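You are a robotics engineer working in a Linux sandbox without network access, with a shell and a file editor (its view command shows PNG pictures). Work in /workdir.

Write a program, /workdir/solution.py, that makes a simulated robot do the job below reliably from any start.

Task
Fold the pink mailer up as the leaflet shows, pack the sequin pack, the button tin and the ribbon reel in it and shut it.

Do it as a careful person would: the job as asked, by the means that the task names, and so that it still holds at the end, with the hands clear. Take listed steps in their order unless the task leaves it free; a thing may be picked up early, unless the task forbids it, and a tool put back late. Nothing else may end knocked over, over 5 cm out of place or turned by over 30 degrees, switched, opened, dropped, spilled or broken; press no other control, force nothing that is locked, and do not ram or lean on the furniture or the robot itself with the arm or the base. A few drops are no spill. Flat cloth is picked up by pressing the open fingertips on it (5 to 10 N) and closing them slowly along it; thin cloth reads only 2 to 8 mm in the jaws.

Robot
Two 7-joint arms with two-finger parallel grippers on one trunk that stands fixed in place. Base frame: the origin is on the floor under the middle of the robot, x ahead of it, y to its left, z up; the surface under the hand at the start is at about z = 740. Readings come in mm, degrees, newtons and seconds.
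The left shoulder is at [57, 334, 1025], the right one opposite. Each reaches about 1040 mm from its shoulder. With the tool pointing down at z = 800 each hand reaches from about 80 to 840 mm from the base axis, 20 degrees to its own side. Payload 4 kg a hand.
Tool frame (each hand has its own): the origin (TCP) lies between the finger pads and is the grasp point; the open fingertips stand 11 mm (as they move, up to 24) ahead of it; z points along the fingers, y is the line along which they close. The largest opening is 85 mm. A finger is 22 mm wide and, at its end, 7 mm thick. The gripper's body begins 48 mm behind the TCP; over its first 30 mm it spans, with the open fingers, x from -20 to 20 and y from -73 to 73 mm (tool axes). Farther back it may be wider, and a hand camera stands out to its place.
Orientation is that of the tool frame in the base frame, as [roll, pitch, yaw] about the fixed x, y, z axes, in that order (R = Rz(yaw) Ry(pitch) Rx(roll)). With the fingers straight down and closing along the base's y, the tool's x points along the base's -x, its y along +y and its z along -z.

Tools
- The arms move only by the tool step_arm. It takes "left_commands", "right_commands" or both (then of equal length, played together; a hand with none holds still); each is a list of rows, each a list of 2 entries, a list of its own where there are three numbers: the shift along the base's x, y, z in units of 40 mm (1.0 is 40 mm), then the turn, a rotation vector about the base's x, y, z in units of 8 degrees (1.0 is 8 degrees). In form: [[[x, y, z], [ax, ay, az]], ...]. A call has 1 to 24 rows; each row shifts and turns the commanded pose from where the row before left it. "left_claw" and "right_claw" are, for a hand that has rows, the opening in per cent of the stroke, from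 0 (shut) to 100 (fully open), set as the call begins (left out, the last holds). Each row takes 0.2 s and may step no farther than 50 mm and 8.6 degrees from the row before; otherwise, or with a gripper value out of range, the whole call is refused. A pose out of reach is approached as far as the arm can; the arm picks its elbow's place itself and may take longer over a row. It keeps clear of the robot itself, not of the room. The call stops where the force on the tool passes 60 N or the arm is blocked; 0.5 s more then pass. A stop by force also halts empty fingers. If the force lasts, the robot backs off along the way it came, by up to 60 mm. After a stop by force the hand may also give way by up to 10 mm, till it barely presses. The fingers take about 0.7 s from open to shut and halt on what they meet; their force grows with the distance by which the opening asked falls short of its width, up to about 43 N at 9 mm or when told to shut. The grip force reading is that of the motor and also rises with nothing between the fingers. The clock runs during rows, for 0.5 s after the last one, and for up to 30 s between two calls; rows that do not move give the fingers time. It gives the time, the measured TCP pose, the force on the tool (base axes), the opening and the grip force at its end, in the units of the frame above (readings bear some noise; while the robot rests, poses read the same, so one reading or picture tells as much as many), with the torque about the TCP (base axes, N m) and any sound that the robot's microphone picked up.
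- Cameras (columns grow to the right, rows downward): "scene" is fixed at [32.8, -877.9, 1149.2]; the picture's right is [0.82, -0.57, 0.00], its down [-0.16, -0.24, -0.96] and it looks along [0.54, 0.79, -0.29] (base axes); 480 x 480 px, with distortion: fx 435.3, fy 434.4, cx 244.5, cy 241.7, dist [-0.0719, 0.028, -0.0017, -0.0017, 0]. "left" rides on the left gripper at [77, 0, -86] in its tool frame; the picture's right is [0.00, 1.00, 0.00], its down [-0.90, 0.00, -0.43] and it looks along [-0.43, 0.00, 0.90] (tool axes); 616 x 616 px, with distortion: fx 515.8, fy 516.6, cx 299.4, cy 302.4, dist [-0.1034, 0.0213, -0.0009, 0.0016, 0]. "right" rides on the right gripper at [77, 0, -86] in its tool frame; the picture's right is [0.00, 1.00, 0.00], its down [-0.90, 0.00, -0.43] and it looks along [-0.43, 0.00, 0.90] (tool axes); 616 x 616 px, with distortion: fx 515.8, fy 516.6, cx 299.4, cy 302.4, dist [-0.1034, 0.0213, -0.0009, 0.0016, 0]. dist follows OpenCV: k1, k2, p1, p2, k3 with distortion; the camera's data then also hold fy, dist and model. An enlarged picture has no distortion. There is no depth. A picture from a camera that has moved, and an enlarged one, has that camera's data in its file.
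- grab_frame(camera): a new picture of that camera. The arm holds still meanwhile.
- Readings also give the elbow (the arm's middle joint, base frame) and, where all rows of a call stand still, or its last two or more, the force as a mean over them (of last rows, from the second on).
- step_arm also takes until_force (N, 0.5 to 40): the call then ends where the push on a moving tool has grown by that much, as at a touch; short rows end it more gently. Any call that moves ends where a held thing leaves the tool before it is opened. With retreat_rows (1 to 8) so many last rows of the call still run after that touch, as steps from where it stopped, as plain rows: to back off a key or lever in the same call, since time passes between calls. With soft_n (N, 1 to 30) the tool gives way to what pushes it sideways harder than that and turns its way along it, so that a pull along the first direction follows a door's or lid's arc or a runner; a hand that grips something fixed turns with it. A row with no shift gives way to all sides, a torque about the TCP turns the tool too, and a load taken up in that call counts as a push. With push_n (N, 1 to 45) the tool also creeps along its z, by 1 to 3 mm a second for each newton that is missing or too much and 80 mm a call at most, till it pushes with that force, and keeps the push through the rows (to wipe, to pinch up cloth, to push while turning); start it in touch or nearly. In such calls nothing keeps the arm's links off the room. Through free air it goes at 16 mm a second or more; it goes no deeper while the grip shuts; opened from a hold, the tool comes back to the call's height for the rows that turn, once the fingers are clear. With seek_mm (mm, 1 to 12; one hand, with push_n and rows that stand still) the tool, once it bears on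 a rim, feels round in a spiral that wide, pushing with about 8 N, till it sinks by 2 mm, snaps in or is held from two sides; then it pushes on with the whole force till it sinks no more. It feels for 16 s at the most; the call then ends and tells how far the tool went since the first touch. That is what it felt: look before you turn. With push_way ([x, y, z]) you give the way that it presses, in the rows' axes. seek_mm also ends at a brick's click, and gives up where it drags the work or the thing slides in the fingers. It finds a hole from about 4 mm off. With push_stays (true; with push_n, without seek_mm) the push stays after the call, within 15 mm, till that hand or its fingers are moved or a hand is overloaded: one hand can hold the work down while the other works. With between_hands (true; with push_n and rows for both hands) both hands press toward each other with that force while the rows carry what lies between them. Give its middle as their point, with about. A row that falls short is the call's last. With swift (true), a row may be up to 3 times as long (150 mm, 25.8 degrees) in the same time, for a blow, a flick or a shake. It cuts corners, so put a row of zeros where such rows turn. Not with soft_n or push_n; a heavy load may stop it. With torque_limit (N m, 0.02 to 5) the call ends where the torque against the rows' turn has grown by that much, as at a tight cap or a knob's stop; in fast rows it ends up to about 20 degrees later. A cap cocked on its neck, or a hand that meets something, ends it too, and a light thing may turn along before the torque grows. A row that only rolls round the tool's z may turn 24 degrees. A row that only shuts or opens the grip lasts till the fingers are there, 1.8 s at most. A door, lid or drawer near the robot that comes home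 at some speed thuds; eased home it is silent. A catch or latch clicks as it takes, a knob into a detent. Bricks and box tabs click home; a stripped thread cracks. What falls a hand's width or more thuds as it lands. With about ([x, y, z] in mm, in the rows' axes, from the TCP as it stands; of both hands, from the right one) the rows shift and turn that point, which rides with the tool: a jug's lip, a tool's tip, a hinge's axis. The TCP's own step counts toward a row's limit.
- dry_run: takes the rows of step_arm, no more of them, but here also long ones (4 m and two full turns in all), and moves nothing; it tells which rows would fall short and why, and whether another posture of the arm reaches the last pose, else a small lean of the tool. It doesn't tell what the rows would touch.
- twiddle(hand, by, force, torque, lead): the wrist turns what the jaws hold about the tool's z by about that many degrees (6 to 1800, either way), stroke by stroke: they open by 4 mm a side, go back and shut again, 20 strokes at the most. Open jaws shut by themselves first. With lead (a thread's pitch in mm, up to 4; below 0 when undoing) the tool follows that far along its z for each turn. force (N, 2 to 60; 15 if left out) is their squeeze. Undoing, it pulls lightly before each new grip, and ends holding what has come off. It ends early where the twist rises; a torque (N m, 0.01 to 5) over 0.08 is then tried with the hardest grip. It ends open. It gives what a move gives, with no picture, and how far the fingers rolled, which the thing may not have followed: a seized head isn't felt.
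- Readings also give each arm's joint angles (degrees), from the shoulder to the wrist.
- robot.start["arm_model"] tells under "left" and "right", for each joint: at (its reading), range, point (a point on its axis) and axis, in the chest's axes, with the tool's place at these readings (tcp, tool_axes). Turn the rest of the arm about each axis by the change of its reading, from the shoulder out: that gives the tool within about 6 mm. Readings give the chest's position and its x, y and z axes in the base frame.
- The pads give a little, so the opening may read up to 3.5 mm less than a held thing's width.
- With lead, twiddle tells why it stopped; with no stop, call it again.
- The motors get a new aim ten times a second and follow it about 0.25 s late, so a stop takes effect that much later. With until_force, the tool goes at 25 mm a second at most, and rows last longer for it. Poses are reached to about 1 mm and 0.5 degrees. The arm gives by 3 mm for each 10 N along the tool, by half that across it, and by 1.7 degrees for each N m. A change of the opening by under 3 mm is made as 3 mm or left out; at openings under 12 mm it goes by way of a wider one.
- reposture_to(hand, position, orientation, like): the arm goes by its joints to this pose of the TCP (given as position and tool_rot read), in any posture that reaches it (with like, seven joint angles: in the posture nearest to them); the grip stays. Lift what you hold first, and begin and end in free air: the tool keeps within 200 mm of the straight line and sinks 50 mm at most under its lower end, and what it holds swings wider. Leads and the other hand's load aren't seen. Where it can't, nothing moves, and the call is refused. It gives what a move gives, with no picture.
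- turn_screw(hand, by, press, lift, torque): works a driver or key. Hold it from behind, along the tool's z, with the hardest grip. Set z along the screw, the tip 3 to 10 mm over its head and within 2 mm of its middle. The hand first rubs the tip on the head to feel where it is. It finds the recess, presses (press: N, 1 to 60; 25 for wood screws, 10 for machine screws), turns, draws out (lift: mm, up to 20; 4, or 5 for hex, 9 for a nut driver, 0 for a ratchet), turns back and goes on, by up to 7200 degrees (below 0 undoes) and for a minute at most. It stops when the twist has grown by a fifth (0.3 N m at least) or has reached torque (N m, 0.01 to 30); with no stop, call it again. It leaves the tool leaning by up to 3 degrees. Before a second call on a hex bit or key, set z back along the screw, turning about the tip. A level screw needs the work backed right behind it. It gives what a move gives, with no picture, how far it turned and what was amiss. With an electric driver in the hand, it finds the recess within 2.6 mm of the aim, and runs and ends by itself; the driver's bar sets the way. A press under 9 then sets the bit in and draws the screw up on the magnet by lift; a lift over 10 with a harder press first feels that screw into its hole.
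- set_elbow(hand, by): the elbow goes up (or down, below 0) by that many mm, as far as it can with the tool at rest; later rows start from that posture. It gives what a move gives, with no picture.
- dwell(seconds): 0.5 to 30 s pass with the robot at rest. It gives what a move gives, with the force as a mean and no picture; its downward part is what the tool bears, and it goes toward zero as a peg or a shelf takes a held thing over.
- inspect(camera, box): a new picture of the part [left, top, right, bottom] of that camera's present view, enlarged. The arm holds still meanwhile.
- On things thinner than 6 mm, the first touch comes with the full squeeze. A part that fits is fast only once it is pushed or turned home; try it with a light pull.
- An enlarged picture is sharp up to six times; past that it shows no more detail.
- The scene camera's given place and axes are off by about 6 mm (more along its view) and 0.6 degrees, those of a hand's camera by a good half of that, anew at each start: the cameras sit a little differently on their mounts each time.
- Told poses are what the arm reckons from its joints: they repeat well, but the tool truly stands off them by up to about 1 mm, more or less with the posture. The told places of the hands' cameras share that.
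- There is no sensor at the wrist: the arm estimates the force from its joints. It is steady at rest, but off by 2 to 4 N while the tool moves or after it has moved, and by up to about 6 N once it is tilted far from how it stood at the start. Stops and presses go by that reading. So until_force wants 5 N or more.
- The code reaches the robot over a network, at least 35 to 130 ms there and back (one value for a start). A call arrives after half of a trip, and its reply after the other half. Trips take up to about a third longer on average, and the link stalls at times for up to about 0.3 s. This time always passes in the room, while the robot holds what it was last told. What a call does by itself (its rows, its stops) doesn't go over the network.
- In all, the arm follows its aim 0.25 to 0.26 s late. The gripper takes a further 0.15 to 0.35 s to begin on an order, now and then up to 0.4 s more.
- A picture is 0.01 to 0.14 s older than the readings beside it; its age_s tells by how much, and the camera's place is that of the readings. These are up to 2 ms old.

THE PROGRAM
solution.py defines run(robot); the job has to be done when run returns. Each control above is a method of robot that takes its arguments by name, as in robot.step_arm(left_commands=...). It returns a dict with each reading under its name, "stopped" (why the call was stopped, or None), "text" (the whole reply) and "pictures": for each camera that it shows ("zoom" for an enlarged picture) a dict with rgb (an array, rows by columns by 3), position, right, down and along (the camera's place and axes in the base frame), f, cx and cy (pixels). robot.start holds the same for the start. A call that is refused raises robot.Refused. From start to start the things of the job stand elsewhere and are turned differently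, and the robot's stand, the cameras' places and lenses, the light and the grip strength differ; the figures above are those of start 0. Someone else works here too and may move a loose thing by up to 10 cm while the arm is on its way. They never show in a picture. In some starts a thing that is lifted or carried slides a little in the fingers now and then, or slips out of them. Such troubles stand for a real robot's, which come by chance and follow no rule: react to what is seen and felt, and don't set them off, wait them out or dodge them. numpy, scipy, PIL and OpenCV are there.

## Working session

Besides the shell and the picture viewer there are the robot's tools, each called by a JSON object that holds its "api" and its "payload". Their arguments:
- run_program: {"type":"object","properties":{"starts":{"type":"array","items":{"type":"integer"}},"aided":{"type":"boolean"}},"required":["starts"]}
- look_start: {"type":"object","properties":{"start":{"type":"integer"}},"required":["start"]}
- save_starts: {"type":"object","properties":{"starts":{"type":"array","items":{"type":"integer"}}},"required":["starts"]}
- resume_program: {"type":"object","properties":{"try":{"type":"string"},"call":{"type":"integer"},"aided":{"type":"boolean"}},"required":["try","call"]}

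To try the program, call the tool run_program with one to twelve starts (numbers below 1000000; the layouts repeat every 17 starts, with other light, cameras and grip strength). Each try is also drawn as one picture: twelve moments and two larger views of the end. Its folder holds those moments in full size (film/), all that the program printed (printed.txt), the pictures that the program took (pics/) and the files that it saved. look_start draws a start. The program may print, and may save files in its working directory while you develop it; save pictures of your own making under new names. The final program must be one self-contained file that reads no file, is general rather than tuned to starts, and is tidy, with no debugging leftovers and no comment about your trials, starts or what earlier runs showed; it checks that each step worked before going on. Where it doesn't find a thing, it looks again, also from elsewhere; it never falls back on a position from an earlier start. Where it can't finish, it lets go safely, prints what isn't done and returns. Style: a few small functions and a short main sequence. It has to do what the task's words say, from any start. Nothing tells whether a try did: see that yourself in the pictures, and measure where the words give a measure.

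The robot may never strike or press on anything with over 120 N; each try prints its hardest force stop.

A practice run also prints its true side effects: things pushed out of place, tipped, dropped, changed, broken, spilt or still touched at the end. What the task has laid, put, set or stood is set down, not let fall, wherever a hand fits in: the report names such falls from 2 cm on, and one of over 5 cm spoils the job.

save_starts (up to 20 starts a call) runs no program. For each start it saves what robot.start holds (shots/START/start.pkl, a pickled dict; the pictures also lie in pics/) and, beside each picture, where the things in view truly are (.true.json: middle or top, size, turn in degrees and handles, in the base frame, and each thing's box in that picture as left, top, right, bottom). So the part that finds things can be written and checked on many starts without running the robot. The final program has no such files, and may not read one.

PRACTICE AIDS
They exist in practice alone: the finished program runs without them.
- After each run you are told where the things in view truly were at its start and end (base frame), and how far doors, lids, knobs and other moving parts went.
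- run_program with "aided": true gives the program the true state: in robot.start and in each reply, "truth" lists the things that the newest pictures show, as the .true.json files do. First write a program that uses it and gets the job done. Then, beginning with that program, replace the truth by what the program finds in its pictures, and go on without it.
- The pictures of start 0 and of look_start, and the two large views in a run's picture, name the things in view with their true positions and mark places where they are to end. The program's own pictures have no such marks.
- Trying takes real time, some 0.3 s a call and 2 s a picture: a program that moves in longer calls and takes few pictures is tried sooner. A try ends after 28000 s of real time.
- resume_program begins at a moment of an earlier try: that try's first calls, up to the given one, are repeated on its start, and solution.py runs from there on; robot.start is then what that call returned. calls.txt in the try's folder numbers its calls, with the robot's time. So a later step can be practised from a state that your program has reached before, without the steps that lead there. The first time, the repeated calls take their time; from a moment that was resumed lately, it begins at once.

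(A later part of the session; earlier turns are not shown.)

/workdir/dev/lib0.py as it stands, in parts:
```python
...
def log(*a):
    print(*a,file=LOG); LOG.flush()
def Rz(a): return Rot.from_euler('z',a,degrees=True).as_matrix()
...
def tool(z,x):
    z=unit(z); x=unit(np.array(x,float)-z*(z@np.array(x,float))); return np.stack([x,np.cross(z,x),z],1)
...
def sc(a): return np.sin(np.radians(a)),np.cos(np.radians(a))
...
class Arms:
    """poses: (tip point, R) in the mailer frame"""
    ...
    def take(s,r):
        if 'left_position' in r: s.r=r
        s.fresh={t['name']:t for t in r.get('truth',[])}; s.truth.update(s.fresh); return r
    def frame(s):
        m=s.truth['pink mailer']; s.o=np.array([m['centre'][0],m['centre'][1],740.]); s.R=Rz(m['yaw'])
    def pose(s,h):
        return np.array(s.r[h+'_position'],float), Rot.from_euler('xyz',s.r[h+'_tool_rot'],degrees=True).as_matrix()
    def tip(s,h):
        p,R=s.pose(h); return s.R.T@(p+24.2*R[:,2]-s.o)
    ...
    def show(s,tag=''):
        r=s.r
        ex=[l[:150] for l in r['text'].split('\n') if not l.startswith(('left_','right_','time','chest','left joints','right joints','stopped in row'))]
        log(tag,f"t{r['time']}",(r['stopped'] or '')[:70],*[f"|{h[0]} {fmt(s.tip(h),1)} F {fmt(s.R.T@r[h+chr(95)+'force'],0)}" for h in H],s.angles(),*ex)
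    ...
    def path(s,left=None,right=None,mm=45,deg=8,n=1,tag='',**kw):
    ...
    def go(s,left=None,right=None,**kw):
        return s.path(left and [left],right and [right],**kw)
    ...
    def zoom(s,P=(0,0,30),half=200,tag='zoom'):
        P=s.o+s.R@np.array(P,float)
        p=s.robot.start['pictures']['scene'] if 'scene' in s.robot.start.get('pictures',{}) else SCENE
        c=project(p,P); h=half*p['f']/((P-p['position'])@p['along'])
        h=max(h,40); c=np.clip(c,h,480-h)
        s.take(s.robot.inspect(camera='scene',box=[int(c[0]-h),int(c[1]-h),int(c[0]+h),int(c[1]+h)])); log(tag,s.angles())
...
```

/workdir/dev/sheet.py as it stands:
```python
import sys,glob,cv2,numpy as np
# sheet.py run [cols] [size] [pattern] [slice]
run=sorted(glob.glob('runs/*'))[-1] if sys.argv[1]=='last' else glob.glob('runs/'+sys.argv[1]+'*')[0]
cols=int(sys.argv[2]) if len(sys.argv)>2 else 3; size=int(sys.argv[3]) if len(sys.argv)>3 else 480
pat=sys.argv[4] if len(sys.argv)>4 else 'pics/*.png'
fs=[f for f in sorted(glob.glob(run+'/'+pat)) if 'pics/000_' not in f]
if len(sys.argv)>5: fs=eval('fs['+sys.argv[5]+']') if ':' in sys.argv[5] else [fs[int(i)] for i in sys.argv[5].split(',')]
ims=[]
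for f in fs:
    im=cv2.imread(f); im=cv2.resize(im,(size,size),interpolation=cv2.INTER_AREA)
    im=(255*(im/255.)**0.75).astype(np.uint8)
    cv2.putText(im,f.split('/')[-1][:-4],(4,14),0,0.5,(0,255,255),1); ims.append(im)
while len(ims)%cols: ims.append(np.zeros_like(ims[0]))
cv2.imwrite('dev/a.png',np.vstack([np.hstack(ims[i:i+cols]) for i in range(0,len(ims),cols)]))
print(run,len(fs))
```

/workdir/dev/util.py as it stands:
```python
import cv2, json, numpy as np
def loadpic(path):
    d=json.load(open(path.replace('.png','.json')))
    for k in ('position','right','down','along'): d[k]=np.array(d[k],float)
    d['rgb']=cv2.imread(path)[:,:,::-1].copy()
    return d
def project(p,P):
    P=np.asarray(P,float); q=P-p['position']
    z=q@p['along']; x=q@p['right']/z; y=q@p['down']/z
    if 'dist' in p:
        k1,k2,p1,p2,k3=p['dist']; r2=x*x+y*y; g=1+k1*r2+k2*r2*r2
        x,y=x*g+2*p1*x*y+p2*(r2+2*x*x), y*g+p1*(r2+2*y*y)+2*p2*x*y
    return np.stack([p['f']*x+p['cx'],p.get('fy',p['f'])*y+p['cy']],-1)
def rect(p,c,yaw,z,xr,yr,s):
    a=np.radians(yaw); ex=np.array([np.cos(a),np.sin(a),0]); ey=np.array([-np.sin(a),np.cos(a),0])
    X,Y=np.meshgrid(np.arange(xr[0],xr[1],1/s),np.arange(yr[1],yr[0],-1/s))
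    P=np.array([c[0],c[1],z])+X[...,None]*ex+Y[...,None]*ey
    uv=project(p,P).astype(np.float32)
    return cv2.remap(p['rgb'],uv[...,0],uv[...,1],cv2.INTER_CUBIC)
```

```bash
cd /workdir; cat runs/$(ls runs | tail -1)/log.txt ; python3 dev/sheet.py last 3 480
```

```text
[530.  -3. 740.]
 t6.9  |l 11.3,25.3,4.4 F -6,-3,30 |r 25.9,-127.4,0.2 F 2,-11,2 M[2 5 1] -94/0 Ro=1
a6 t7.7  |l 11.4,25.4,4.4 F -6,-3,30 |r 25.4,-126.8,4.5 F 1,-10,-2 M[2 5 1] -94/0 Ro=1 F=4
     slip 0.07 4.1
a10 t8.4  |l 11.5,25.7,4.3 F -5,-2,30 |r 25.9,-126.1,8.5 F -1,-9,-2 M[2 5 1] -94/0 Ro=1 F=8
     slip 0.31 7.6
a13 t9.2  |l 11.5,25.7,4.3 F -5,-2,30 |r 26.2,-125.6,11.8 F -1,-9,-2 M[2 5 1] -94/0 Ro=1 F=10
     slip 0.51 10.5
a16 t9.9  |l 11.6,25.8,4.3 F -5,-2,30 |r 26.1,-124.9,14.9 F -1,-10,-2 M[2 5 1] -94/0 Ro=1 F=13
     slip 0.54 13.4
a19 t10.7  |l 11.3,26.0,4.3 F -7,-3,33 |r 25.4,-119.9,19.3 F -2,2,-4 M[2 6 2] -94/0 Ro=1
     slip 19.41 -0.1
off t12.2  |l 11.3,26.0,4.3 F -5,-2,30 |r 24.4,-150.3,19.6 F -0,1,-0 M[2 6 1] -94/0 Ro=1
 t13.4  |l 9.8,19.9,4.3 F -5,-2,30 |r 21.9,-149.5,16.8 F 0,-0,0 M[0 0 1] -94/0 Ro=1
 t14.7  |l 9.8,19.9,4.3 F -5,-2,30 |r 22.5,-139.4,-12.9 F 0,0,3 M[0 0 1] -94/0 Ro=1
 t15.9  |l 9.9,20.8,4.2 F -4,-1,29 |r 21.3,-133.9,-13.1 F -0,-10,2 M[0 1 1] -94/0 Ro=1
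lift t16.8  |l 9.9,21.4,4.2 F -5,0,28 |r 22.2,-132.6,-3.6 F -2,-9,-1 M[0 1 1] -94/0 Ro=1 F=8
roll t17.8  |l 10.0,21.7,4.3 F -4,1,28 |r 19.6,-131.5,-8.5 F -1,-9,-0 M[0 2 1] -95/0 Ro=1 F=8
zoom M[0 2 1] -95/0 Ro=1 F=8
yaw t19.0  |l 10.2,22.7,4.4 F -3,2,28 |r 22.7,-131.2,-8.5 F -0,-10,1 M[1 3 1] -94/0 Ro=1 F=8
tilt t21.1  |l 10.2,22.9,4.4 F -3,2,27 |r 23.8,-118.6,-4.0 F 2,-8,1 M[1 3 1] -94/0 Ro=1 F=17
zoom M[1 3 1] -94/0 Ro=1 F=17
in t22.2  |l 10.2,24.1,4.5 F -4,3,27 |r 22.3,-110.7,1.3 F 0,-11,-2 M[1 5 1] -93/0 F=26
in t23.4  |l 10.2,24.0,4.5 F -3,3,26 |r 23.7,-102.2,13.1 F 0,-3,-2 M[1 5 1] -93/0 F=38
a40 t24.4  |l 10.2,24.0,4.5 F -4,3,26 |r 22.6,-98.7,10.4 F -1,-6,-0 M[1 5 1] -93/0 F=39
   back t25.5  |l 10.2,24.0,4.5 F -4,3,27 |r 22.2,-104.6,-1.9 F -1,-1,0 M[1 5 1] -93/0 F=28
a60 t26.8  |l 10.3,24.0,4.5 F -4,3,27 |r 22.3,-86.2,20.4 F -1,-4,-2 M[1 5 1] -93/0 F=54
   back t28.4  |l 10.3,24.0,4.5 F -4,3,27 |r 22.9,-102.0,-1.5 F -2,-1,0 M[1 5 1] -93/0 F=31
a90 t30.3  |l 10.3,23.9,4.5 F -4,3,27 |r 22.5,-63.7,29.3 F -0,-5,0 M[1 5 1] -93/0 F=82
   back t32.5  |l 10.3,23.9,4.5 F -4,3,27 |r 22.8,-102.0,-1.6 F -1,-1,-0 M[1 5 1] -93/0 F=40
a120 t35.0  |l 10.3,23.9,4.5 F -3,3,27 |r 21.5,-40.8,26.0 F -1,-3,3 M[1 5 1] -93/0 F=112
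   back t37.9  |l 10.3,23.9,4.5 F -4,3,27 |r 23.2,-102.3,-2.3 F 1,1,-1 M[1 5 1] -93/0 F=55
zoom M[1 5 1] -93/0 F=55
runs/010_start15 3
```

```bash
cd /workdir; tail -3 runs/010_start15/calls.txt; cat dev/lib0.py > solution.py; cat >> solution.py <<'EOF'
np.set_printoptions(suppress=True)
import os
SCENE=None
def run(robot):
    log(os.getcwd(), os.path.exists('/workdir/dev/lib0.py'), list(robot.start.keys()), robot.start.get('pictures',{}).keys())
    A=Arms(robot); A.frame(); log(A.o)
    A.take(robot.step_arm(left_commands=[[[0,0,0.5],[0,0,0]]]*2)); A.cmd['left']=A.pose('left'); A.frame()
    RL=tool([0.45,-0.2,-1],[0,-1,0]); RR=tool([-0.2,0,-1],[0,-1,0])
    A.go(left=([-10,35,15],RL),right=([40,-140,30],RR),right_claw=0)
    A.go(left=([-10,35,-10],RL),right=([40,-125,25],RR),mm=10)
    def at(a,L=45):
        s,c=sc(a); n=np.array([0,-s,-c]); p=np.array([40,-59-L*c,1.5+L*s])+1.5*n
        return (p+[0,-11*np.clip((180-a)/10,0,1),0],RR)
    for a,hold in ((140,0),(140,10),(160,0),(170,0),(178,0),(178,10)):
        A.path(right=[at(b) for b in list(np.arange(60,a,15))+[a]],mm=15,tag=f'a{a}')
        if hold: A.take(robot.dwell(seconds=hold)); A.show('  hold')
        A.path(right=[at(b) for b in np.arange(a-10,49,-15)],mm=15,tag='   back')
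    for k in range(2):
        A.take(robot.dwell(seconds=20)); A.show('  dwell')
EOF
```

```text
28 35.0 s step_arm
29 37.9 s step_arm
30 38.0 s inspect
```

{"api": "resume_program", "payload": {"try": "010_start15", "call": 29, "aided": true}}

```text
start 15: the program ran to its end; ended at 129 s after 19 calls; force stops 1, the hardest at 60 N; side effects: trim mailer is still touched; picture: runs/011_start15/film.png
truly, at the start (base frame, mm): pink mailer middle [530.0, -3.0, 741.0], turned -94.0 degrees; sequin pack middle [460.0, 423.0, 748.0], turned 19.0 degrees; pink mailer inside top [534.0, -4.0, 743.0], turned -94.0 degrees; button tin middle [371.0, -319.0, 748.0], turned 6.0 degrees; ribbon reel middle [487.0, -328.0, 748.0], turned 5.0 degrees; pink mailer left inner wall middle [544.0, 195.0, 741.0], turned to 0.0 degrees (shut 90.0, open 0.0); pink mailer left wall top middle [542.0, 161.0, 741.0], turned to 0.0 degrees (shut 90.0, open 0.0); pink mailer left outer wall middle [539.0, 126.0, 741.0], turned to -0.0 degrees (shut 90.0, open 0.0); pink mailer left front ear middle [450.0, 124.0, 741.0], turned to -0.0 degrees (shut 90.0, open 0.0); pink mailer left back ear middle [627.0, 111.0, 741.0], turned to 0.0 degrees (shut 90.0, open 0.0); pink mailer right inner wall middle [516.0, -202.0, 741.0], turned to 0.0 degrees (shut 90.0, open 0.0); pink mailer front wall middle [440.0, 3.0, 741.0], turned to 0.0 degrees (shut 90.0, open 0.0); pink mailer right wall top middle [518.0, -168.0, 741.0], turned to 0.0 degrees (shut 90.0, open 0.0); pink mailer right outer wall middle [521.0, -133.0, 741.0], turned to -0.0 degrees (shut 90.0, open 0.0); pink mailer left lid wing middle [717.0, 94.0, 741.0], turned to 0.0 degrees (shut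 90.0, open 0.0); pink mailer right front ear middle [432.0, -118.0, 741.0], turned to -0.0 degrees (shut 90.0, open 0.0)
truly, at the end (base frame, mm): pink mailer middle [547.0, -5.0, 741.0], turned -92.0 degrees; sequin pack middle [460.0, 423.0, 748.0], turned 19.0 degrees; pink mailer inside top [551.0, -6.0, 743.0], turned -92.0 degrees; button tin middle [371.0, -319.0, 748.0], turned 6.0 degrees; ribbon reel middle [487.0, -328.0, 748.0], turned 5.0 degrees; pink mailer back wall middle [638.0, -8.0, 742.0], turned to 0.3 degrees (shut 90.0, open 0.0); pink mailer front wall middle [489.0, -3.0, 773.0], turned to 91.7 degrees (shut 90.0, open 0.0); pink mailer right front ear middle [469.0, -119.0, 772.0], turned to -37.4 degrees (shut 90.0, open 0.0); pink mailer left outer wall middle [552.0, 125.0, 742.0], turned to 0.8 degrees (shut 90.0, open 0.0); pink mailer left back ear middle [640.0, 113.0, 742.0], turned to 0.8 degrees (shut 90.0, open 0.0); pink mailer left front ear middle [477.0, 113.0, 772.0], turned to -37.4 degrees (shut 90.0, open 0.0); pink mailer right outer wall middle [543.0, -135.0, 742.0], turned to 0.8 degrees (shut 90.0, open 0.0); pink mailer lid middle [726.0, -12.0, 742.0], turned to -0.5 degrees (shut 90.0, open 0.0); pink mailer left wall top middle [553.0, 159.0, 742.0], turned to 0.0 degrees (shut 90.0, open 0.0); pink mailer right back ear middle [632.0, -130.0, 742.0], turned to 1.2 degrees (shut 90.0, open 0.0); pink mailer right wall top middle [541.0, -170.0, 742.0], turned to -0.1 degrees (shut 90.0, open 0.0)
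truly, parts that move: pink mailer left inner wall turns from 90 (shut) to 0 (open) degrees: 0 at the start, 0 to 0 on the way, 0 at the end; pink mailer left wall top turns from 90 (shut) to 0 (open) degrees: 0 at the start, 0 to 0.1 on the way, 0 at the end; pink mailer left outer wall turns from 90 (shut) to 0 (open) degrees: -0 at the start, -0 to 0.8 on the way, 0.8 at the end; pink mailer left front ear turns from 90 (shut) to 0 (open) degrees: -0 at the start, -77.8 to -0 on the way, -37.4 at the end; pink mailer left back ear turns from 90 (shut) to 0 (open) degrees: 0 at the start, 0 to 0.9 on the way, 0.8 at the end; pink mailer right inner wall turns from 90 (shut) to 0 (open) degrees: 0 at the start, 0 to 0 on the way, 0 at the end; pink mailer front wall turns from 90 (shut) to 0 (open) degrees: 0 at the start, -0.1 to 161.5 on the way, 91.7 at the end; pink mailer right wall top turns from 90 (shut) to 0 (open) degrees: 0 at the start, -0.1 to 0 on the way, -0.1 at the end
```

```bash
cd /workdir; cat runs/$(ls runs | tail -1)/log.txt; cat runs/$(ls runs | tail -1)/printed.txt | tail
```

```text
/workdir/runs/011_start15 True ['stopped', 'text', 'time', 'left_position', 'left_tool_rot', 'left_force', 'left_moment', 'left_gripper_width', 'left_grasp_force', 'left_joint angles', 'left_elbow', 'right_position', 'right_tool_rot', 'right_force', 'right_moment', 'right_gripper_width', 'right_grasp_force', 'right_joint angles', 'right_elbow', "right joints allow a turn about the tool's z of", 'chest position', 'chest axes', 'truth', 'pictures', 'arm_model'] dict_keys([])
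[541.  -6. 740.]
 t40.5  |l -9.0,35.1,14.9 F -0,-0,-1 |r 40.1,-139.3,30.4 F 0,1,-0 M[0 0 2] -93/0 F=55
 t41.6  |l -9.1,35.7,4.7 F -4,-6,22 |r 39.9,-124.7,25.1 F -0,-0,-0 M[0 0 1] -93/0 F=55
a140 t44.0  |l -9.0,35.9,4.7 F -4,-5,22 |r 40.3,-37.1,33.6 F 1,-5,4 M[0 1 1] -93/0 F=136 Lfe=-2 Rfe=-2
   back t45.7  |l -9.0,36.0,4.7 F -4,-5,22 |r 40.2,-96.8,38.6 F 1,1,0 M[0 1 1] -93/0 F=68 Lfe=-1 Rfe=-1
a140 t47.7  |l -8.9,36.0,4.7 F -4,-5,22 |r 40.4,-37.1,33.7 F -0,-4,4 M[0 1 1] -93/0 F=136 Lfe=-2 Rfe=-2
  hold t58.2  |l -8.8,36.9,4.6 F -3,-4,22 |r 40.5,-36.5,33.7 F -0,-3,4 M[0 1 1] -93/0 F=136 Lfe=-3 Rfe=-3
   back t60.0  |l -8.8,36.9,4.6 F -3,-4,22 |r 40.0,-96.7,38.6 F -1,-1,1 M[0 1 1] -93/0 F=81 Lfe=-1 Rfe=-1
a160 t62.1  |l -8.8,37.0,4.6 F -3,-4,21 |r 40.0,-31.7,28.2 F 4,-12,18 M[0 1 1] -93/0 F=145 Lfe=-20 Rfe=-20
   back t64.1  |l -8.8,37.1,4.6 F -3,-4,21 |r 40.3,-93.7,40.5 F -0,-1,-0 M[0 1 1] -93/0 F=83 Lfe=-9 Rfe=-9
a170 t66.4  |l -8.7,37.1,4.6 F -3,-3,21 |r 40.3,-29.2,23.8 F 8,-13,26 M[0 2 1] -93/0 F=151 Lfe=-38 Rfe=-38
   back t68.5  |l -8.8,37.2,4.6 F -3,-4,21 |r 40.4,-96.9,38.0 F -1,1,0 M[0 2 1] -93/0 F=85 Lfe=-25 Rfe=-25
a178 t70.9  |l -9.6,37.5,4.7 F -3,-3,21 |r 39.1,-20.1,16.9 F 5,-12,24 M[1 5 1] -93/0 Lo=1 Ro=1 F=162 Lfe=-78 Rfe=-78 Rbe=1
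   back t73.0  |l -9.5,37.6,4.7 F -3,-3,22 |r 40.5,-91.4,42.2 F -0,-0,-1 M[1 5 1] -93/0 Lo=1 Ro=1 F=88 Lfe=-37 Rfe=-37 Rbe=1
a178 t75.7 stopped in row 9 (left hand): the force on the tool passed its limit a |l -9.6,38.9,5.9 F 1,1,3 |r 39.0,-20.0,19.1 F 1,1,6 M[-1 11  1] -92/0 Lo=1 Ro=1 F=156 Lfe=-66 Rfe=-66 Lbe=1 Rbe=1 stops so far: 1, the hardest at 60 N
  hold t86.2  |l -9.6,39.0,5.7 F 0,0,3 |r 39.0,-20.1,19.1 F 0,1,6 M[-1 11  1] -92/0 Lo=1 Ro=1 F=156 Lfe=-66 Rfe=-66 Lbe=1 Rbe=1 stops so far: 1, the hardest at 60 N
   back t88.3  |l -9.6,39.0,5.7 F 0,0,3 |r 40.8,-94.1,38.1 F -1,1,-0 M[-1 11  1] -92/0 Lo=1 Ro=1 F=92 Lfe=-37 Rfe=-37 Lbe=1 Rbe=1 stops so far: 1, the hardest at 60 N
  dwell t108.9  |l -9.5,39.1,5.7 F 0,1,3 |r 40.7,-93.8,38.0 F -2,1,-0 M[-1 11  1] -92/0 Lo=1 Ro=1 F=92 Lfe=-37 Rfe=-37 Lbe=1 Rbe=1 stops so far: 1, the hardest at 60 N
  dwell t129.4  |l -9.5,39.2,5.7 F 0,1,3 |r 40.7,-93.8,38.0 F -2,1,-0 M[-1 11  1] -92/0 Lo=1 Ro=1 F=92 Lfe=-37 Rfe=-37 Lbe=1 Rbe=1 stops so far: 1, the hardest at 60 N
```

```bash
cd /workdir
cat dev/lib0.py > solution.py; cat >> solution.py <<'EOF'
np.set_printoptions(suppress=True)
def run(robot):
    A=Arms(robot)
    cam=robot.start['pictures']['scene']
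    P=np.array([450,-150,860.])
    az=np.degrees(np.arctan2(*(P-cam['position'])[[1,0]])); log(cam['position'],az)
    A.go(right=(P,Rz(az-90)@tool([0,0,-1],[-1,0,0])),right_claw=0)
    A.zoom(P+[0,0,110],140); pickle.dump(A.r,open('r1.pkl','wb'))
    A.go(right=(P,Rz(az-180)@tool([0,0,-1],[-1,0,0])),right_claw=50)
    A.zoom(P+[0,0,110],140); pickle.dump(A.r,open('r2.pkl','wb'))
    A.go(right=([450,-300,960],tool([0,0,-1],[-1,0,0])))
    A.frame(); show=A.show; quiet=lambda tag='': None
    sgn=-1
    for name,R,claw,depth,mm in (('vert',tool([0,0,-1],[0,-1,0]),0,2,10),('vert',tool([0,0,-1],[0,-1,0]),0,6,10),('vert fast',tool([0,0,-1],[0,-1,0]),0,4,25),('tilty',tool([0,0.3,-1],[0,-1,0]),0,0,10),('tiltx',tool([0.3,0,-1],[0,-1,0]),0,3,10),('open',tool([0,0,-1],[0,-1,0]),100,17,10)):
        A.show=quiet; A.frame()
        A.go(left=([0,60,15],R),left_claw=claw)
        A.go(left=([0,60,3-depth],R),mm=10)
        A.show=show; A.show(name)
        A.go(left=([0,60+50*sgn,3-depth],R),mm=mm); sgn=-sgn
        if name=='open':
            A.go(left=([0,110,3-depth],Rz(20)@R),deg=4)
        A.show=quiet; A.go(left=(A.tip('left')+[0,0,25],R))
EOF
```

```text
(no output)
```

{"api": "run_program", "payload": {"starts": [15], "aided": true}}

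```text
start 15: the program ran to its end; ended at 39 s after 30 calls; force stops 0; side effects: none; picture: runs/012_start15/film.png
truly, at the start (base frame, mm): pink mailer middle [530.0, -3.0, 741.0], turned -94.0 degrees; sequin pack middle [460.0, 423.0, 748.0], turned 19.0 degrees; pink mailer inside top [534.0, -4.0, 743.0], turned -94.0 degrees; button tin middle [371.0, -319.0, 748.0], turned 6.0 degrees; ribbon reel middle [487.0, -328.0, 748.0], turned 5.0 degrees; pink mailer left inner wall middle [544.0, 195.0, 741.0], turned to 0.0 degrees (shut 90.0, open 0.0); pink mailer left wall top middle [542.0, 161.0, 741.0], turned to 0.0 degrees (shut 90.0, open 0.0); pink mailer left outer wall middle [539.0, 126.0, 741.0], turned to -0.0 degrees (shut 90.0, open 0.0); pink mailer left front ear middle [450.0, 124.0, 741.0], turned to -0.0 degrees (shut 90.0, open 0.0); pink mailer left back ear middle [627.0, 111.0, 741.0], turned to 0.0 degrees (shut 90.0, open 0.0); pink mailer right inner wall middle [516.0, -202.0, 741.0], turned to 0.0 degrees (shut 90.0, open 0.0); pink mailer front wall middle [440.0, 3.0, 741.0], turned to 0.0 degrees (shut 90.0, open 0.0); pink mailer right wall top middle [518.0, -168.0, 741.0], turned to 0.0 degrees (shut 90.0, open 0.0); pink mailer right outer wall middle [521.0, -133.0, 741.0], turned to -0.0 degrees (shut 90.0, open 0.0); pink mailer left lid wing middle [717.0, 94.0, 741.0], turned to 0.0 degrees (shut 90.0, open 0.0); pink mailer right front ear middle [432.0, -118.0, 741.0], turned to -0.0 degrees (shut 90.0, open 0.0)
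truly, at the end (base frame, mm): pink mailer middle [548.0, -9.0, 742.0], turned -94.0 degrees; sequin pack middle [460.0, 423.0, 748.0], turned 19.0 degrees; pink mailer inside top [552.0, -9.0, 743.0], turned -94.0 degrees; button tin middle [371.0, -319.0, 748.0], turned 6.0 degrees; ribbon reel middle [487.0, -328.0, 748.0], turned 5.0 degrees; pink mailer back wall middle [638.0, -15.0, 741.0], turned to 0.0 degrees (shut 90.0, open 0.0); pink mailer lid middle [727.0, -21.0, 742.0], turned to 0.0 degrees (shut 90.0, open 0.0); pink mailer left back ear middle [645.0, 106.0, 742.0], turned to 0.1 degrees (shut 90.0, open 0.0); pink mailer right back ear middle [628.0, -136.0, 742.0], turned to 0.1 degrees (shut 90.0, open 0.0); pink mailer left lid wing middle [735.0, 89.0, 742.0], turned to 0.2 degrees (shut 90.0, open 0.0); pink mailer right lid wing middle [720.0, -131.0, 742.0], turned to 0.3 degrees (shut 90.0, open 0.0); pink mailer left outer wall middle [557.0, 121.0, 742.0], turned to 0.0 degrees (shut 90.0, open 0.0); pink mailer right outer wall middle [539.0, -138.0, 742.0], turned to 0.1 degrees (shut 90.0, open 0.0); pink mailer tuck flap middle [812.0, -27.0, 742.0], turned to -0.0 degrees (shut 90.0, open 0.0); pink mailer front wall middle [458.0, -2.0, 742.0], turned to 0.1 degrees (shut 90.0, open 0.0); pink mailer left wall top middle [559.0, 156.0, 742.0], turned to 0.0 degrees (shut 90.0, open 0.0)
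truly, parts that move: pink mailer left inner wall turns from 90 (shut) to 0 (open) degrees: 0 at the start, 0 to 0 on the way, 0 at the end; pink mailer left wall top turns from 90 (shut) to 0 (open) degrees: 0 at the start, 0 to 0 on the way, 0 at the end; pink mailer left outer wall turns from 90 (shut) to 0 (open) degrees: -0 at the start, -0 to 0.1 on the way, 0 at the end; pink mailer left front ear turns from 90 (shut) to 0 (open) degrees: -0 at the start, -0 to -0 on the way, 0 at the end; pink mailer left back ear turns from 90 (shut) to 0 (open) degrees: 0 at the start, 0 to 0.1 on the way, 0.1 at the end; pink mailer right inner wall turns from 90 (shut) to 0 (open) degrees: 0 at the start, 0 to 0 on the way, 0 at the end; pink mailer front wall turns from 90 (shut) to 0 (open) degrees: 0 at the start, 0 to 0.1 on the way, 0.1 at the end; pink mailer right wall top turns from 90 (shut) to 0 (open) degrees: 0 at the start, 0 to 0 on the way, -0 at the end
```

```bash
cd /workdir; R=runs/$(ls runs | tail -1); cat $R/log.txt | sed 's/|r [^M]*M/M/'; python3 - <<EOF
import sys,glob,pickle; sys.path.insert(0,'dev')
from util import *
from scipy.spatial.transform import Rotation as Rot
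out=[]
for f,k,ax in zip(sorted(glob.glob('$R/pics/*zoom.png')),(1,2),(0,1)):
    p=loadpic(f); r=pickle.load(open('$R/r%d.pkl'%k,'rb'))
    R=Rot.from_euler('xyz',r['right_tool_rot'],degrees=True).as_matrix()
    U,V=np.meshgrid(np.arange(-120,120,1/3),np.arange(-220,40,1/3))
    uv=project(p,np.array(r['right_position'])+U[...,None]*R[:,ax]+V[...,None]*R[:,2]).astype(np.float32)
    im=cv2.remap(p['rgb'],uv[...,0],uv[...,1],cv2.INTER_CUBIC); im=(255*(im/255.)**0.55).astype(np.uint8)
    for u in range(-100,120,20): cv2.line(im,((u+120)*3,0),((u+120)*3,780),(0,160,0)); cv2.putText(im,str(u),((u+120)*3,775),0,0.4,(255,255,0))
    for v in range(-200,40,20): cv2.line(im,(0,(v+220)*3),(720,(v+220)*3),(0,160,0)); cv2.putText(im,str(v),(0,(v+220)*3),0,0.4,(255,255,0))
    out.append(im)
cv2.imwrite('dev/a.png',np.hstack(out)[:,:,::-1])
EOF
```

```text
[  54.8 -850.2 1311.3] 60.55917539877858
 t1.6  |l 496.3,220.3,950.4 F 0,-0,-0 M[530  -3 741] -94/0 
zoom M[530  -3 741] -94/0 
 t4.5  |l 496.4,220.3,950.3 F 1,-1,-0 M[530  -3 741] -94/0 
zoom M[530  -3 741] -94/0 
 t8.1  |l 496.4,220.3,950.3 F 1,-0,-0 M[530  -3 741] -94/0 
vert t12.5  |l -0.6,61.1,2.8 F -1,-1,4 M[0 0 1] -94/0 
 t14.1  |l 0.0,10.4,2.8 F -0,3,4 M[  1 -16   1] -94/0 
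vert t17.2  |l 0.9,60.9,2.9 F -3,-3,8 M[0 0 1] -94/0 
 t19.0  |l 2.3,110.0,2.9 F -1,-5,8 M[ 0 25  2] -94/0 
vert fast t21.4  |l 1.2,60.8,2.7 F -1,-2,7 M[0 0 1] -94/0 
 t22.4  |l 1.5,13.1,2.8 F -0,4,2 M[  1 -17   1] -94/0 
tilty t25.2  |l 0.6,61.2,5.8 F -1,-1,4 M[0 0 1] -94/0 
 t26.9  |l 1.3,109.6,5.7 F -1,-5,9 M[ 0 25  2] -94/0 
tiltx t30.0  |l 0.8,60.5,3.9 F -0,-1,5 M[0 0 1] -94/0 
 t31.5  |l 1.2,13.7,3.6 F -0,4,4 M[  3 -22   1] -93/0 
open t34.8  |l 0.4,60.7,-10.1 F -2,-2,6 M[0 0 1] -93/0 
 t36.4  |l 1.6,109.9,-10.3 F -0,-4,6 M[-1 24  2] -94/0 
 t38.1  |l 0.2,112.7,-10.4 F -1,1,3 M[ 0 24  2] -94/0 
```

View /workdir/dev/a.png

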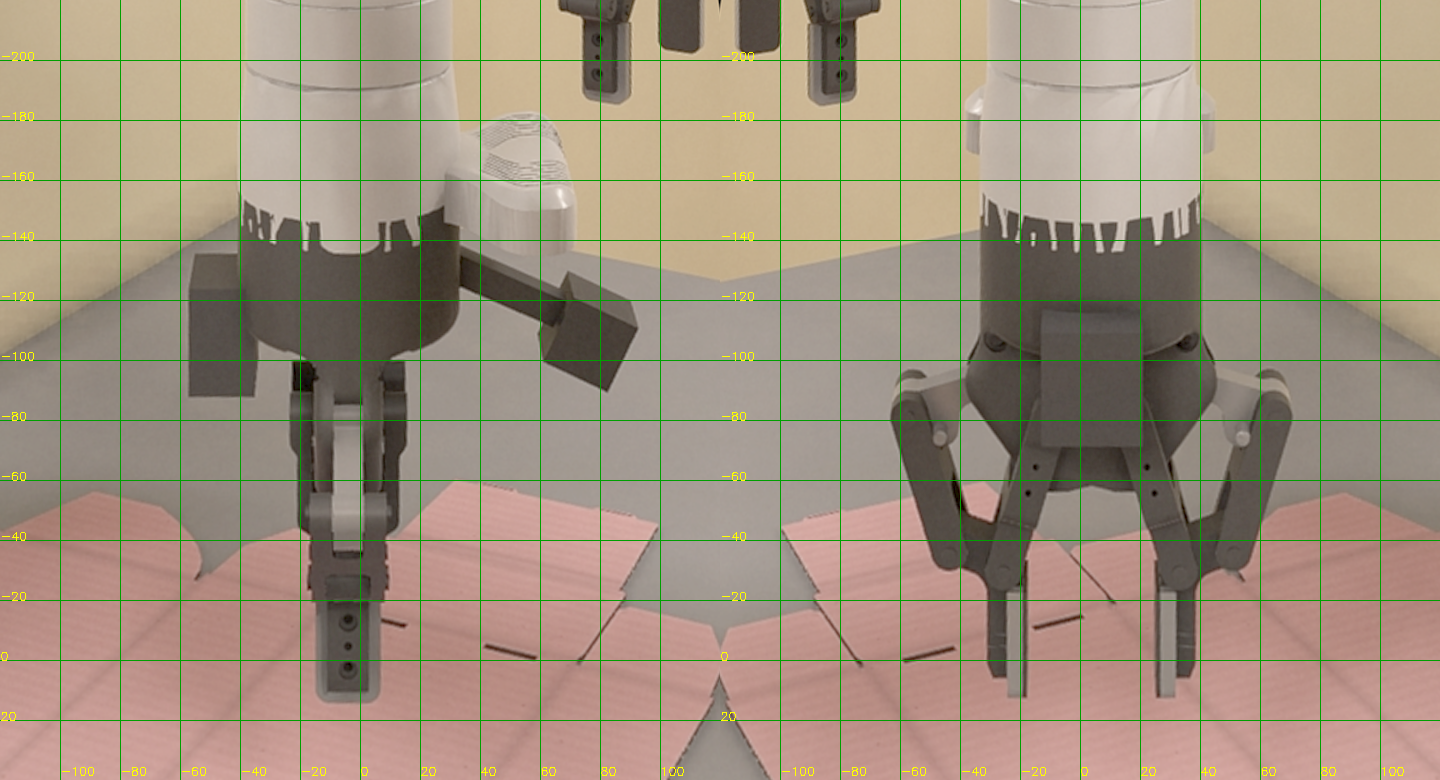

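```bash
cd /workdir
cat > dev/geo.py <<'EOF'
"""offline kinematics + collision model"""
import numpy as np, pickle, cv2
from scipy.spatial.transform import Rotation as Rot
from scipy.spatial import cKDTree
S0=pickle.load(open('/workdir/shots/0/start.pkl','rb')); AM=S0['arm_model']; CH=np.array([0,0,1024.9])
def rod(a,t):
    K=np.array([[0,-a[2],a[1]],[a[2],0,-a[0]],[-a[1],a[0],0]]); return np.eye(3)+np.sin(t)*K+(1-np.cos(t))*K@K
for h in AM:
    for k in ('at','range','point','axis','tcp','tool_axes'): AM[h][k]=np.array(AM[h][k],float)
    AM[h]['axis']/=np.linalg.norm(AM[h]['axis'],axis=1)[:,None]
def fk(h,q):
    m=AM[h]; R=np.eye(3); t=np.zeros(3); P=[]; A=[]
    for i in range(7):
        P.append(R@m['point'][i]+t); A.append(R@m['axis'][i])
        Ri=rod(m['axis'][i],np.radians(q[i]-m['at'][i])); t=R@(m['point'][i]-Ri@m['point'][i])+t; R=R@Ri
    return R@m['tcp']+t+CH, R@m['tool_axes'].T, np.array(P)+CH, np.array(A)
def ik(h,q,p,R,it=12):
    q=np.array(q,float); lo,hi=AM[h]['range'].T
    for k in range(it):
        p0,R0,P,A=fk(h,q); e=np.r_[(p-p0)/300,Rot.from_matrix(R@R0.T).as_rotvec()]
        if np.abs(e).max()<3e-4: break
        J=np.vstack([np.cross(A,p0-P).T/300,A.T]); w=np.ones(7)
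        for _ in range(3):
            Jw=J*w; dq=np.degrees(w*(Jw.T@np.linalg.solve(Jw@Jw.T+1e-4*np.eye(6),e)))
            dq*=min(1,15/np.abs(dq).max())
            bad=((q+dq<lo)|(q+dq>hi))&(w>0)
            if not bad.any(): break
            w[bad]=0
        q=np.clip(q+dq,lo,hi)
    p0,R0,P,A=fk(h,q)
    return q,np.linalg.norm(p-p0),np.degrees(Rot.from_matrix(R@R0.T).magnitude())
def margin(h,q):
    lo,hi=AM[h]['range'].T; m=np.minimum(q-lo,hi-q); m[3]=min(hi[3]-q[3],q[3]-10); return m
def reach(w): return 11+np.sqrt(57.5**2-(w/2-5.7)**2)-44
def slab(a,b,ha,hb,step):
    """surface points of a bar from a to b (y,z), half thickness ha (in plane), hb (x)"""
    a,b=np.array(a,float),np.array(b,float); L=np.linalg.norm(b-a); u=(b-a)/L; n=np.array([-u[1],u[0]])
    S=np.linspace(0,L,int(L/step)+2); N=np.linspace(-ha,ha,int(2*ha/step)+2); X=np.linspace(-hb,hb,int(2*hb/step)+2)
    s,t,x=np.meshgrid(S,N,X,indexing='ij'); m=(np.abs(t)>=ha-1e-6)|(np.abs(x)>=hb-1e-6)|(s==0)|(s>=L-1e-6)
    yz=a+s[m][:,None]*u+t[m][:,None]*n; return np.c_[x[m],yz]
def box(x0,x1,y0,y1,z0,z1,step=6):
    p=slab(((y0+y1)/2,z0),((y0+y1)/2,z1),(y1-y0)/2,(x1-x0)/2,step); p[:,0]+=(x0+x1)/2; return p
_c={}
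def hand(w):
    w=round(w)
    if w in _c: return _c[w]
    t=reach(w); y=w/2; parts={}
    th=np.radians(np.interp(w,[0,85],[46,0])); drv=np.array([30.6+31.7*np.cos(th-0.119),-83.5+31.7*np.sin(th-0.119)])
    for s,nm in ((1,'+'),(-1,'-')):
        f=np.array([1,s,1])
        parts['pad'+nm]=np.vstack([box(-11,11,y,y+3.3,t-2,t,2),box(-11,11,y,y+7,t-37.5,t-2,2)])*f
        parts['fing'+nm]=box(-7,7,y+7,y+13,t-38,t-8,2.5)*f
        parts['link'+nm]=np.vstack([slab((y+1,t-42),(y+31,t-43),6,13.5,3),slab((y+25,t-44),drv,6,13.5,4),slab((y+7.5,t-45),(13.2,-77.5),6,19.5,4),slab((30,-83.5),drv,7,13.5,5)])*f
    parts['palm']=np.vstack([box(-19,19,-20,20,-60,-48),box(-19,19,-40,40,-95,-66)])
    a=np.linspace(0,2*np.pi,36); z=np.arange(-330,-93,6.); A,Z=np.meshgrid(a,z); r=np.where(Z<-230,46,38)
    parts['wrist']=np.c_[(r*np.cos(A)).ravel(),(r*np.sin(A)).ravel(),Z.ravel()]
    parts['box']=box(-54,-31,-16,16,-120,-78); parts['cam']=np.vstack([box(64,96,-13,13,-118,-79),box(37,66,-5,5,-128,-105)]); parts['vis']=box(33,72,-45,45,-165,-128)
    _c[w]=parts; return parts
def mir(p): return [(-x,y) for x,y in p[::-1]]
EAR=[(95,61.5),(145,61.5),(149.5,66),(149.5,105),(125,118.5),(95,120)]
WING=[(87,125),(96,126.5),(105,131),(114,138),(123,147),(133,160),(141,173),(141,211),(87,231)]
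# name: parent, hinge point, hinge axis, polygon (flat)
PAN={'floor':(None,None,None,[(-98.2,-59),(98.2,-59),(98.2,59),(-98.2,59)]),
 'F':('floor',(0,-59),(-1,0),[(-95,-121),(95,-121),(95,-59),(-95,-59)]),
 'B':('floor',(0,59),(1,0),[(-95,59),(95,59),(95,122),(-95,122)]),
 'lid':('B',(0,122),(1,0),[(-87,122),(87,122),(87,236.3),(-87,236.3)]),
 'tuck':('lid',(0,236.3),(1,0),[(-82,236.3),(82,236.3),(82,275),(77,287),(64,293.5),(-64,293.5),(-77,287),(-82,275)])}
for s,n in ((1,'R'),(-1,'L')):
    f=(lambda p:p) if s>0 else mir
    PAN[n+'o']=('floor',(s*98.2,0),(0,-s),f([(98.2,-60.3),(161.4,-60.3),(161.4,60.3),(98.2,60.3)]))
    PAN[n+'t']=(n+'o',(s*161.4,0),(0,-s),f([(161.4,-56.5),(168.2,-56.5),(168.2,56.5),(161.4,56.5)]))
    PAN[n+'i']=(n+'t',(s*168.2,0),(0,-s),f([(168.2,-56.5),(228.5,-53),(231.5,-42),(231.5,42),(228.5,53),(168.2,56.5)]))
    PAN[n+'be']=('B',(s*95,0),(0,-s),f(EAR)); PAN[n+'fe']=('F',(s*95,0),(0,-s),f([(x,-y) for x,y in EAR[::-1]]))
    PAN[n+'w']=('lid',(s*87,0),(0,-s),f(WING))
def frames(ang):
    F={'floor':(np.eye(3),np.zeros(3))}
    for n,(par,hp,ax,poly) in PAN.items():
        if par:
            Ri=rod(np.array([*ax,0.]),np.radians(ang.get(n,0))); c=np.array([*hp,1.5]); R,t=F[par]; F[n]=(R@Ri,R@(c-Ri@c)+t)
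    return F
def pdist(pts,poly):
    P=np.array(poly,float); E=np.roll(P,-1,0)-P; N=np.c_[E[:,1],-E[:,0]]/np.linalg.norm(E,axis=1)[:,None]
    d=(pts[:,:2]@N.T-(N*P).sum(1)).max(1); z=np.abs(pts[:,2]-1.5)-1.5
    return np.where((d>0)|(z>0),np.hypot(np.maximum(d,0),np.maximum(z,0)),np.maximum(d,z))
def clear(tcp,R,w,ang,lim=6):
    """near pairs between a hand (mailer frame) and the panels / table"""
    out=[]; F=frames(ang); parts={k:v@R.T+tcp for k,v in hand(w).items()}
    for k,p in parts.items():
        if p[:,2].min()<lim and not k.startswith(('pad','fing')) or p[:,2].min()<-1.5: out.append((k,'table',p[:,2].min()))
        for n,(Rn,t) in F.items():
            d=pdist((p-t)@Rn,PAN[n][3]).min()
            if d<lim: out.append((k,n,d))
    return out
def gap(a,b):
    A=np.vstack([v@a[1].T+a[0] for v in hand(a[2]).values()])[::2]; B=np.vstack([v@b[1].T+b[0] for v in hand(b[2]).values()])[::2]
    return cKDTree(A).query(B,distance_upper_bound=99)[0].min()
def draw(hands,ang,view,size=400,scale=0.9,c=(0,20,90)):
    az,el=np.radians(view); v=np.array([np.sin(az)*np.cos(el),-np.cos(az)*np.cos(el),np.sin(el)]); r=np.array([np.cos(az),np.sin(az),0]); u=np.cross(v,r)
    im=np.full((size,size,3),255,np.uint8); pr=lambda P: np.c_[size/2+scale*(P-c)@r,size/2-scale*(P-c)@u].astype(np.int32)
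    for (tcp,R,w),col in zip(hands,((160,60,0),(0,110,0))):
        for k,p in hand(w).items():
            hull=cv2.convexHull(pr(p@R.T+tcp)) if not k.startswith('link') else None
            if hull is not None: cv2.polylines(im,[hull],True,col,1)
            else:
                for x,y in pr(p@R.T+tcp):
                    if 0<=x<size and 0<=y<size: im[y,x]=col
    for n,(R,t) in frames(ang).items():
        cv2.polylines(im,[pr(np.c_[PAN[n][3],np.full(len(PAN[n][3]),1.5)]@R.T+t)],True,(120,80,255),1)
    return im
EOF
python3 - <<'EOF'
import sys; sys.path.insert(0,'/workdir/dev')
from geo import *
D=np.diag([-1.,1,-1])
def run(h,q,wp):
    p,R,_,_=fk(h,q)
    for p1,R1 in wp:
        dr=Rot.from_matrix(R1@R.T).as_rotvec()
        for k in range(1,21): q,e,a=ik(h,q,p+(np.array(p1)-p)*k/20,Rot.from_rotvec(dr*k/20).as_matrix()@R)
        p,R=np.array(p1),R1; print(np.round(q,1),round(e,1),round(a,1))
    return q
run('left',AM['left']['at'],[((516,137.5,1072.1),D)]); print('true [-7.6, 37.4, -62.6, 67.2, 32.8, 92.9, 132.5]')
run('right',AM['right']['at'],[((449,-214.6,1079.8),D)]); print('true [-0.9, 14.4, -22.6, 84.8, 5.4, 81.8, 158.1]')
for i in range(17):
    s=pickle.load(open(f'/workdir/shots/{i}/start.pkl','rb')); print(i,np.round(s['left_joint angles']),np.round(s['right_joint angles']),np.round(np.linalg.norm(fk('left',s['left_joint angles'])[0]-s['left_position']),1))
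EOF
```

```text
[ -7.9  37.7 -63.4  67.2  33.2  93.1 132.2] 0.0 0.0
true [-7.6, 37.4, -62.6, 67.2, 32.8, 92.9, 132.5]
[ -0.3  14.4 -22.   84.7   5.4  81.9 158.2] 0.1 0.0
true [-0.9, 14.4, -22.6, 84.8, 5.4, 81.8, 158.1]
0 [-36.  38. -67.  86.  35.  80. 147.] [ 15.  22. -24.  79.   9.  80. 141.] 0.2
1 [-16.  31. -52.  82.  24.  79. 143.] [-24.  28. -56.  84.  23.  81. 147.] 0.3
2 [-42.  27. -71.  91.  26.  80. 149.] [-14.  34. -50.  87.  27.  72. 140.] 0.5
3 [ -9.  22. -30.  88.  11.  73. 157.] [-23.  32. -59.  88.  28.  75. 141.] 0.7
4 [  2.  31. -33.  76.  16.  78. 146.] [-12.  17. -47.  89.  12.  80. 145.] 0.6
5 [ -4.  32. -41.  77.  21.  79. 143.] [  27.   29.   59.   79.  -25.   85. -149.] 0.9
6 [ -8.  23. -32.  86.  12.  75. 155.] [ 14.  25. -28.  82.  12.  76. 137.] 0.6
7 [ -7.  27. -37.  82.  16.  76. 149.] [-28.  43. -63.  80.  38.  80. 145.] 0.1
8 [-15.  27. -48.  78.  20.  84. 148.] [-15.  33. -50.  87.  26.  72. 141.] 0.8
9 [-12.  24. -38.  83.  15.  78. 154.] [ 18.  22. -20.  79.   7.  80. 142.] 0.3
10 [ 21.  23. -18.  75.   7.  84. 142.] [-35.  31. -74.  82.  30.  89. 142.] 0.4
11 [ -3.  23. -28.  78.  11.  82. 155.] [-28.  31. -66.  82.  28.  85. 143.] 0.8
12 [ -9.  27. -40.  80.  17.  80. 149.] [-18.  20. -56.  88.  16.  81. 141.] 0.8
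13 [ 20.  28. -22.  83.  11.  71. 136.] [  29.   23.   56.   89.  -20.   78. -151.] 0.2
14 [-15.  25. -45.  80.  18.  82. 151.] [-27.  43. -62.  79.  37.  80. 146.] 0.2
15 [-15.  29. -44.  90.  21.  69. 147.] [-27.  32. -68.  80.  29.  87. 141.] 0.7
16 [ -3.  20. -22.  85.   8.  77. 161.] [-26.  32. -68.  80.  30.  87. 140.] 0.2
```

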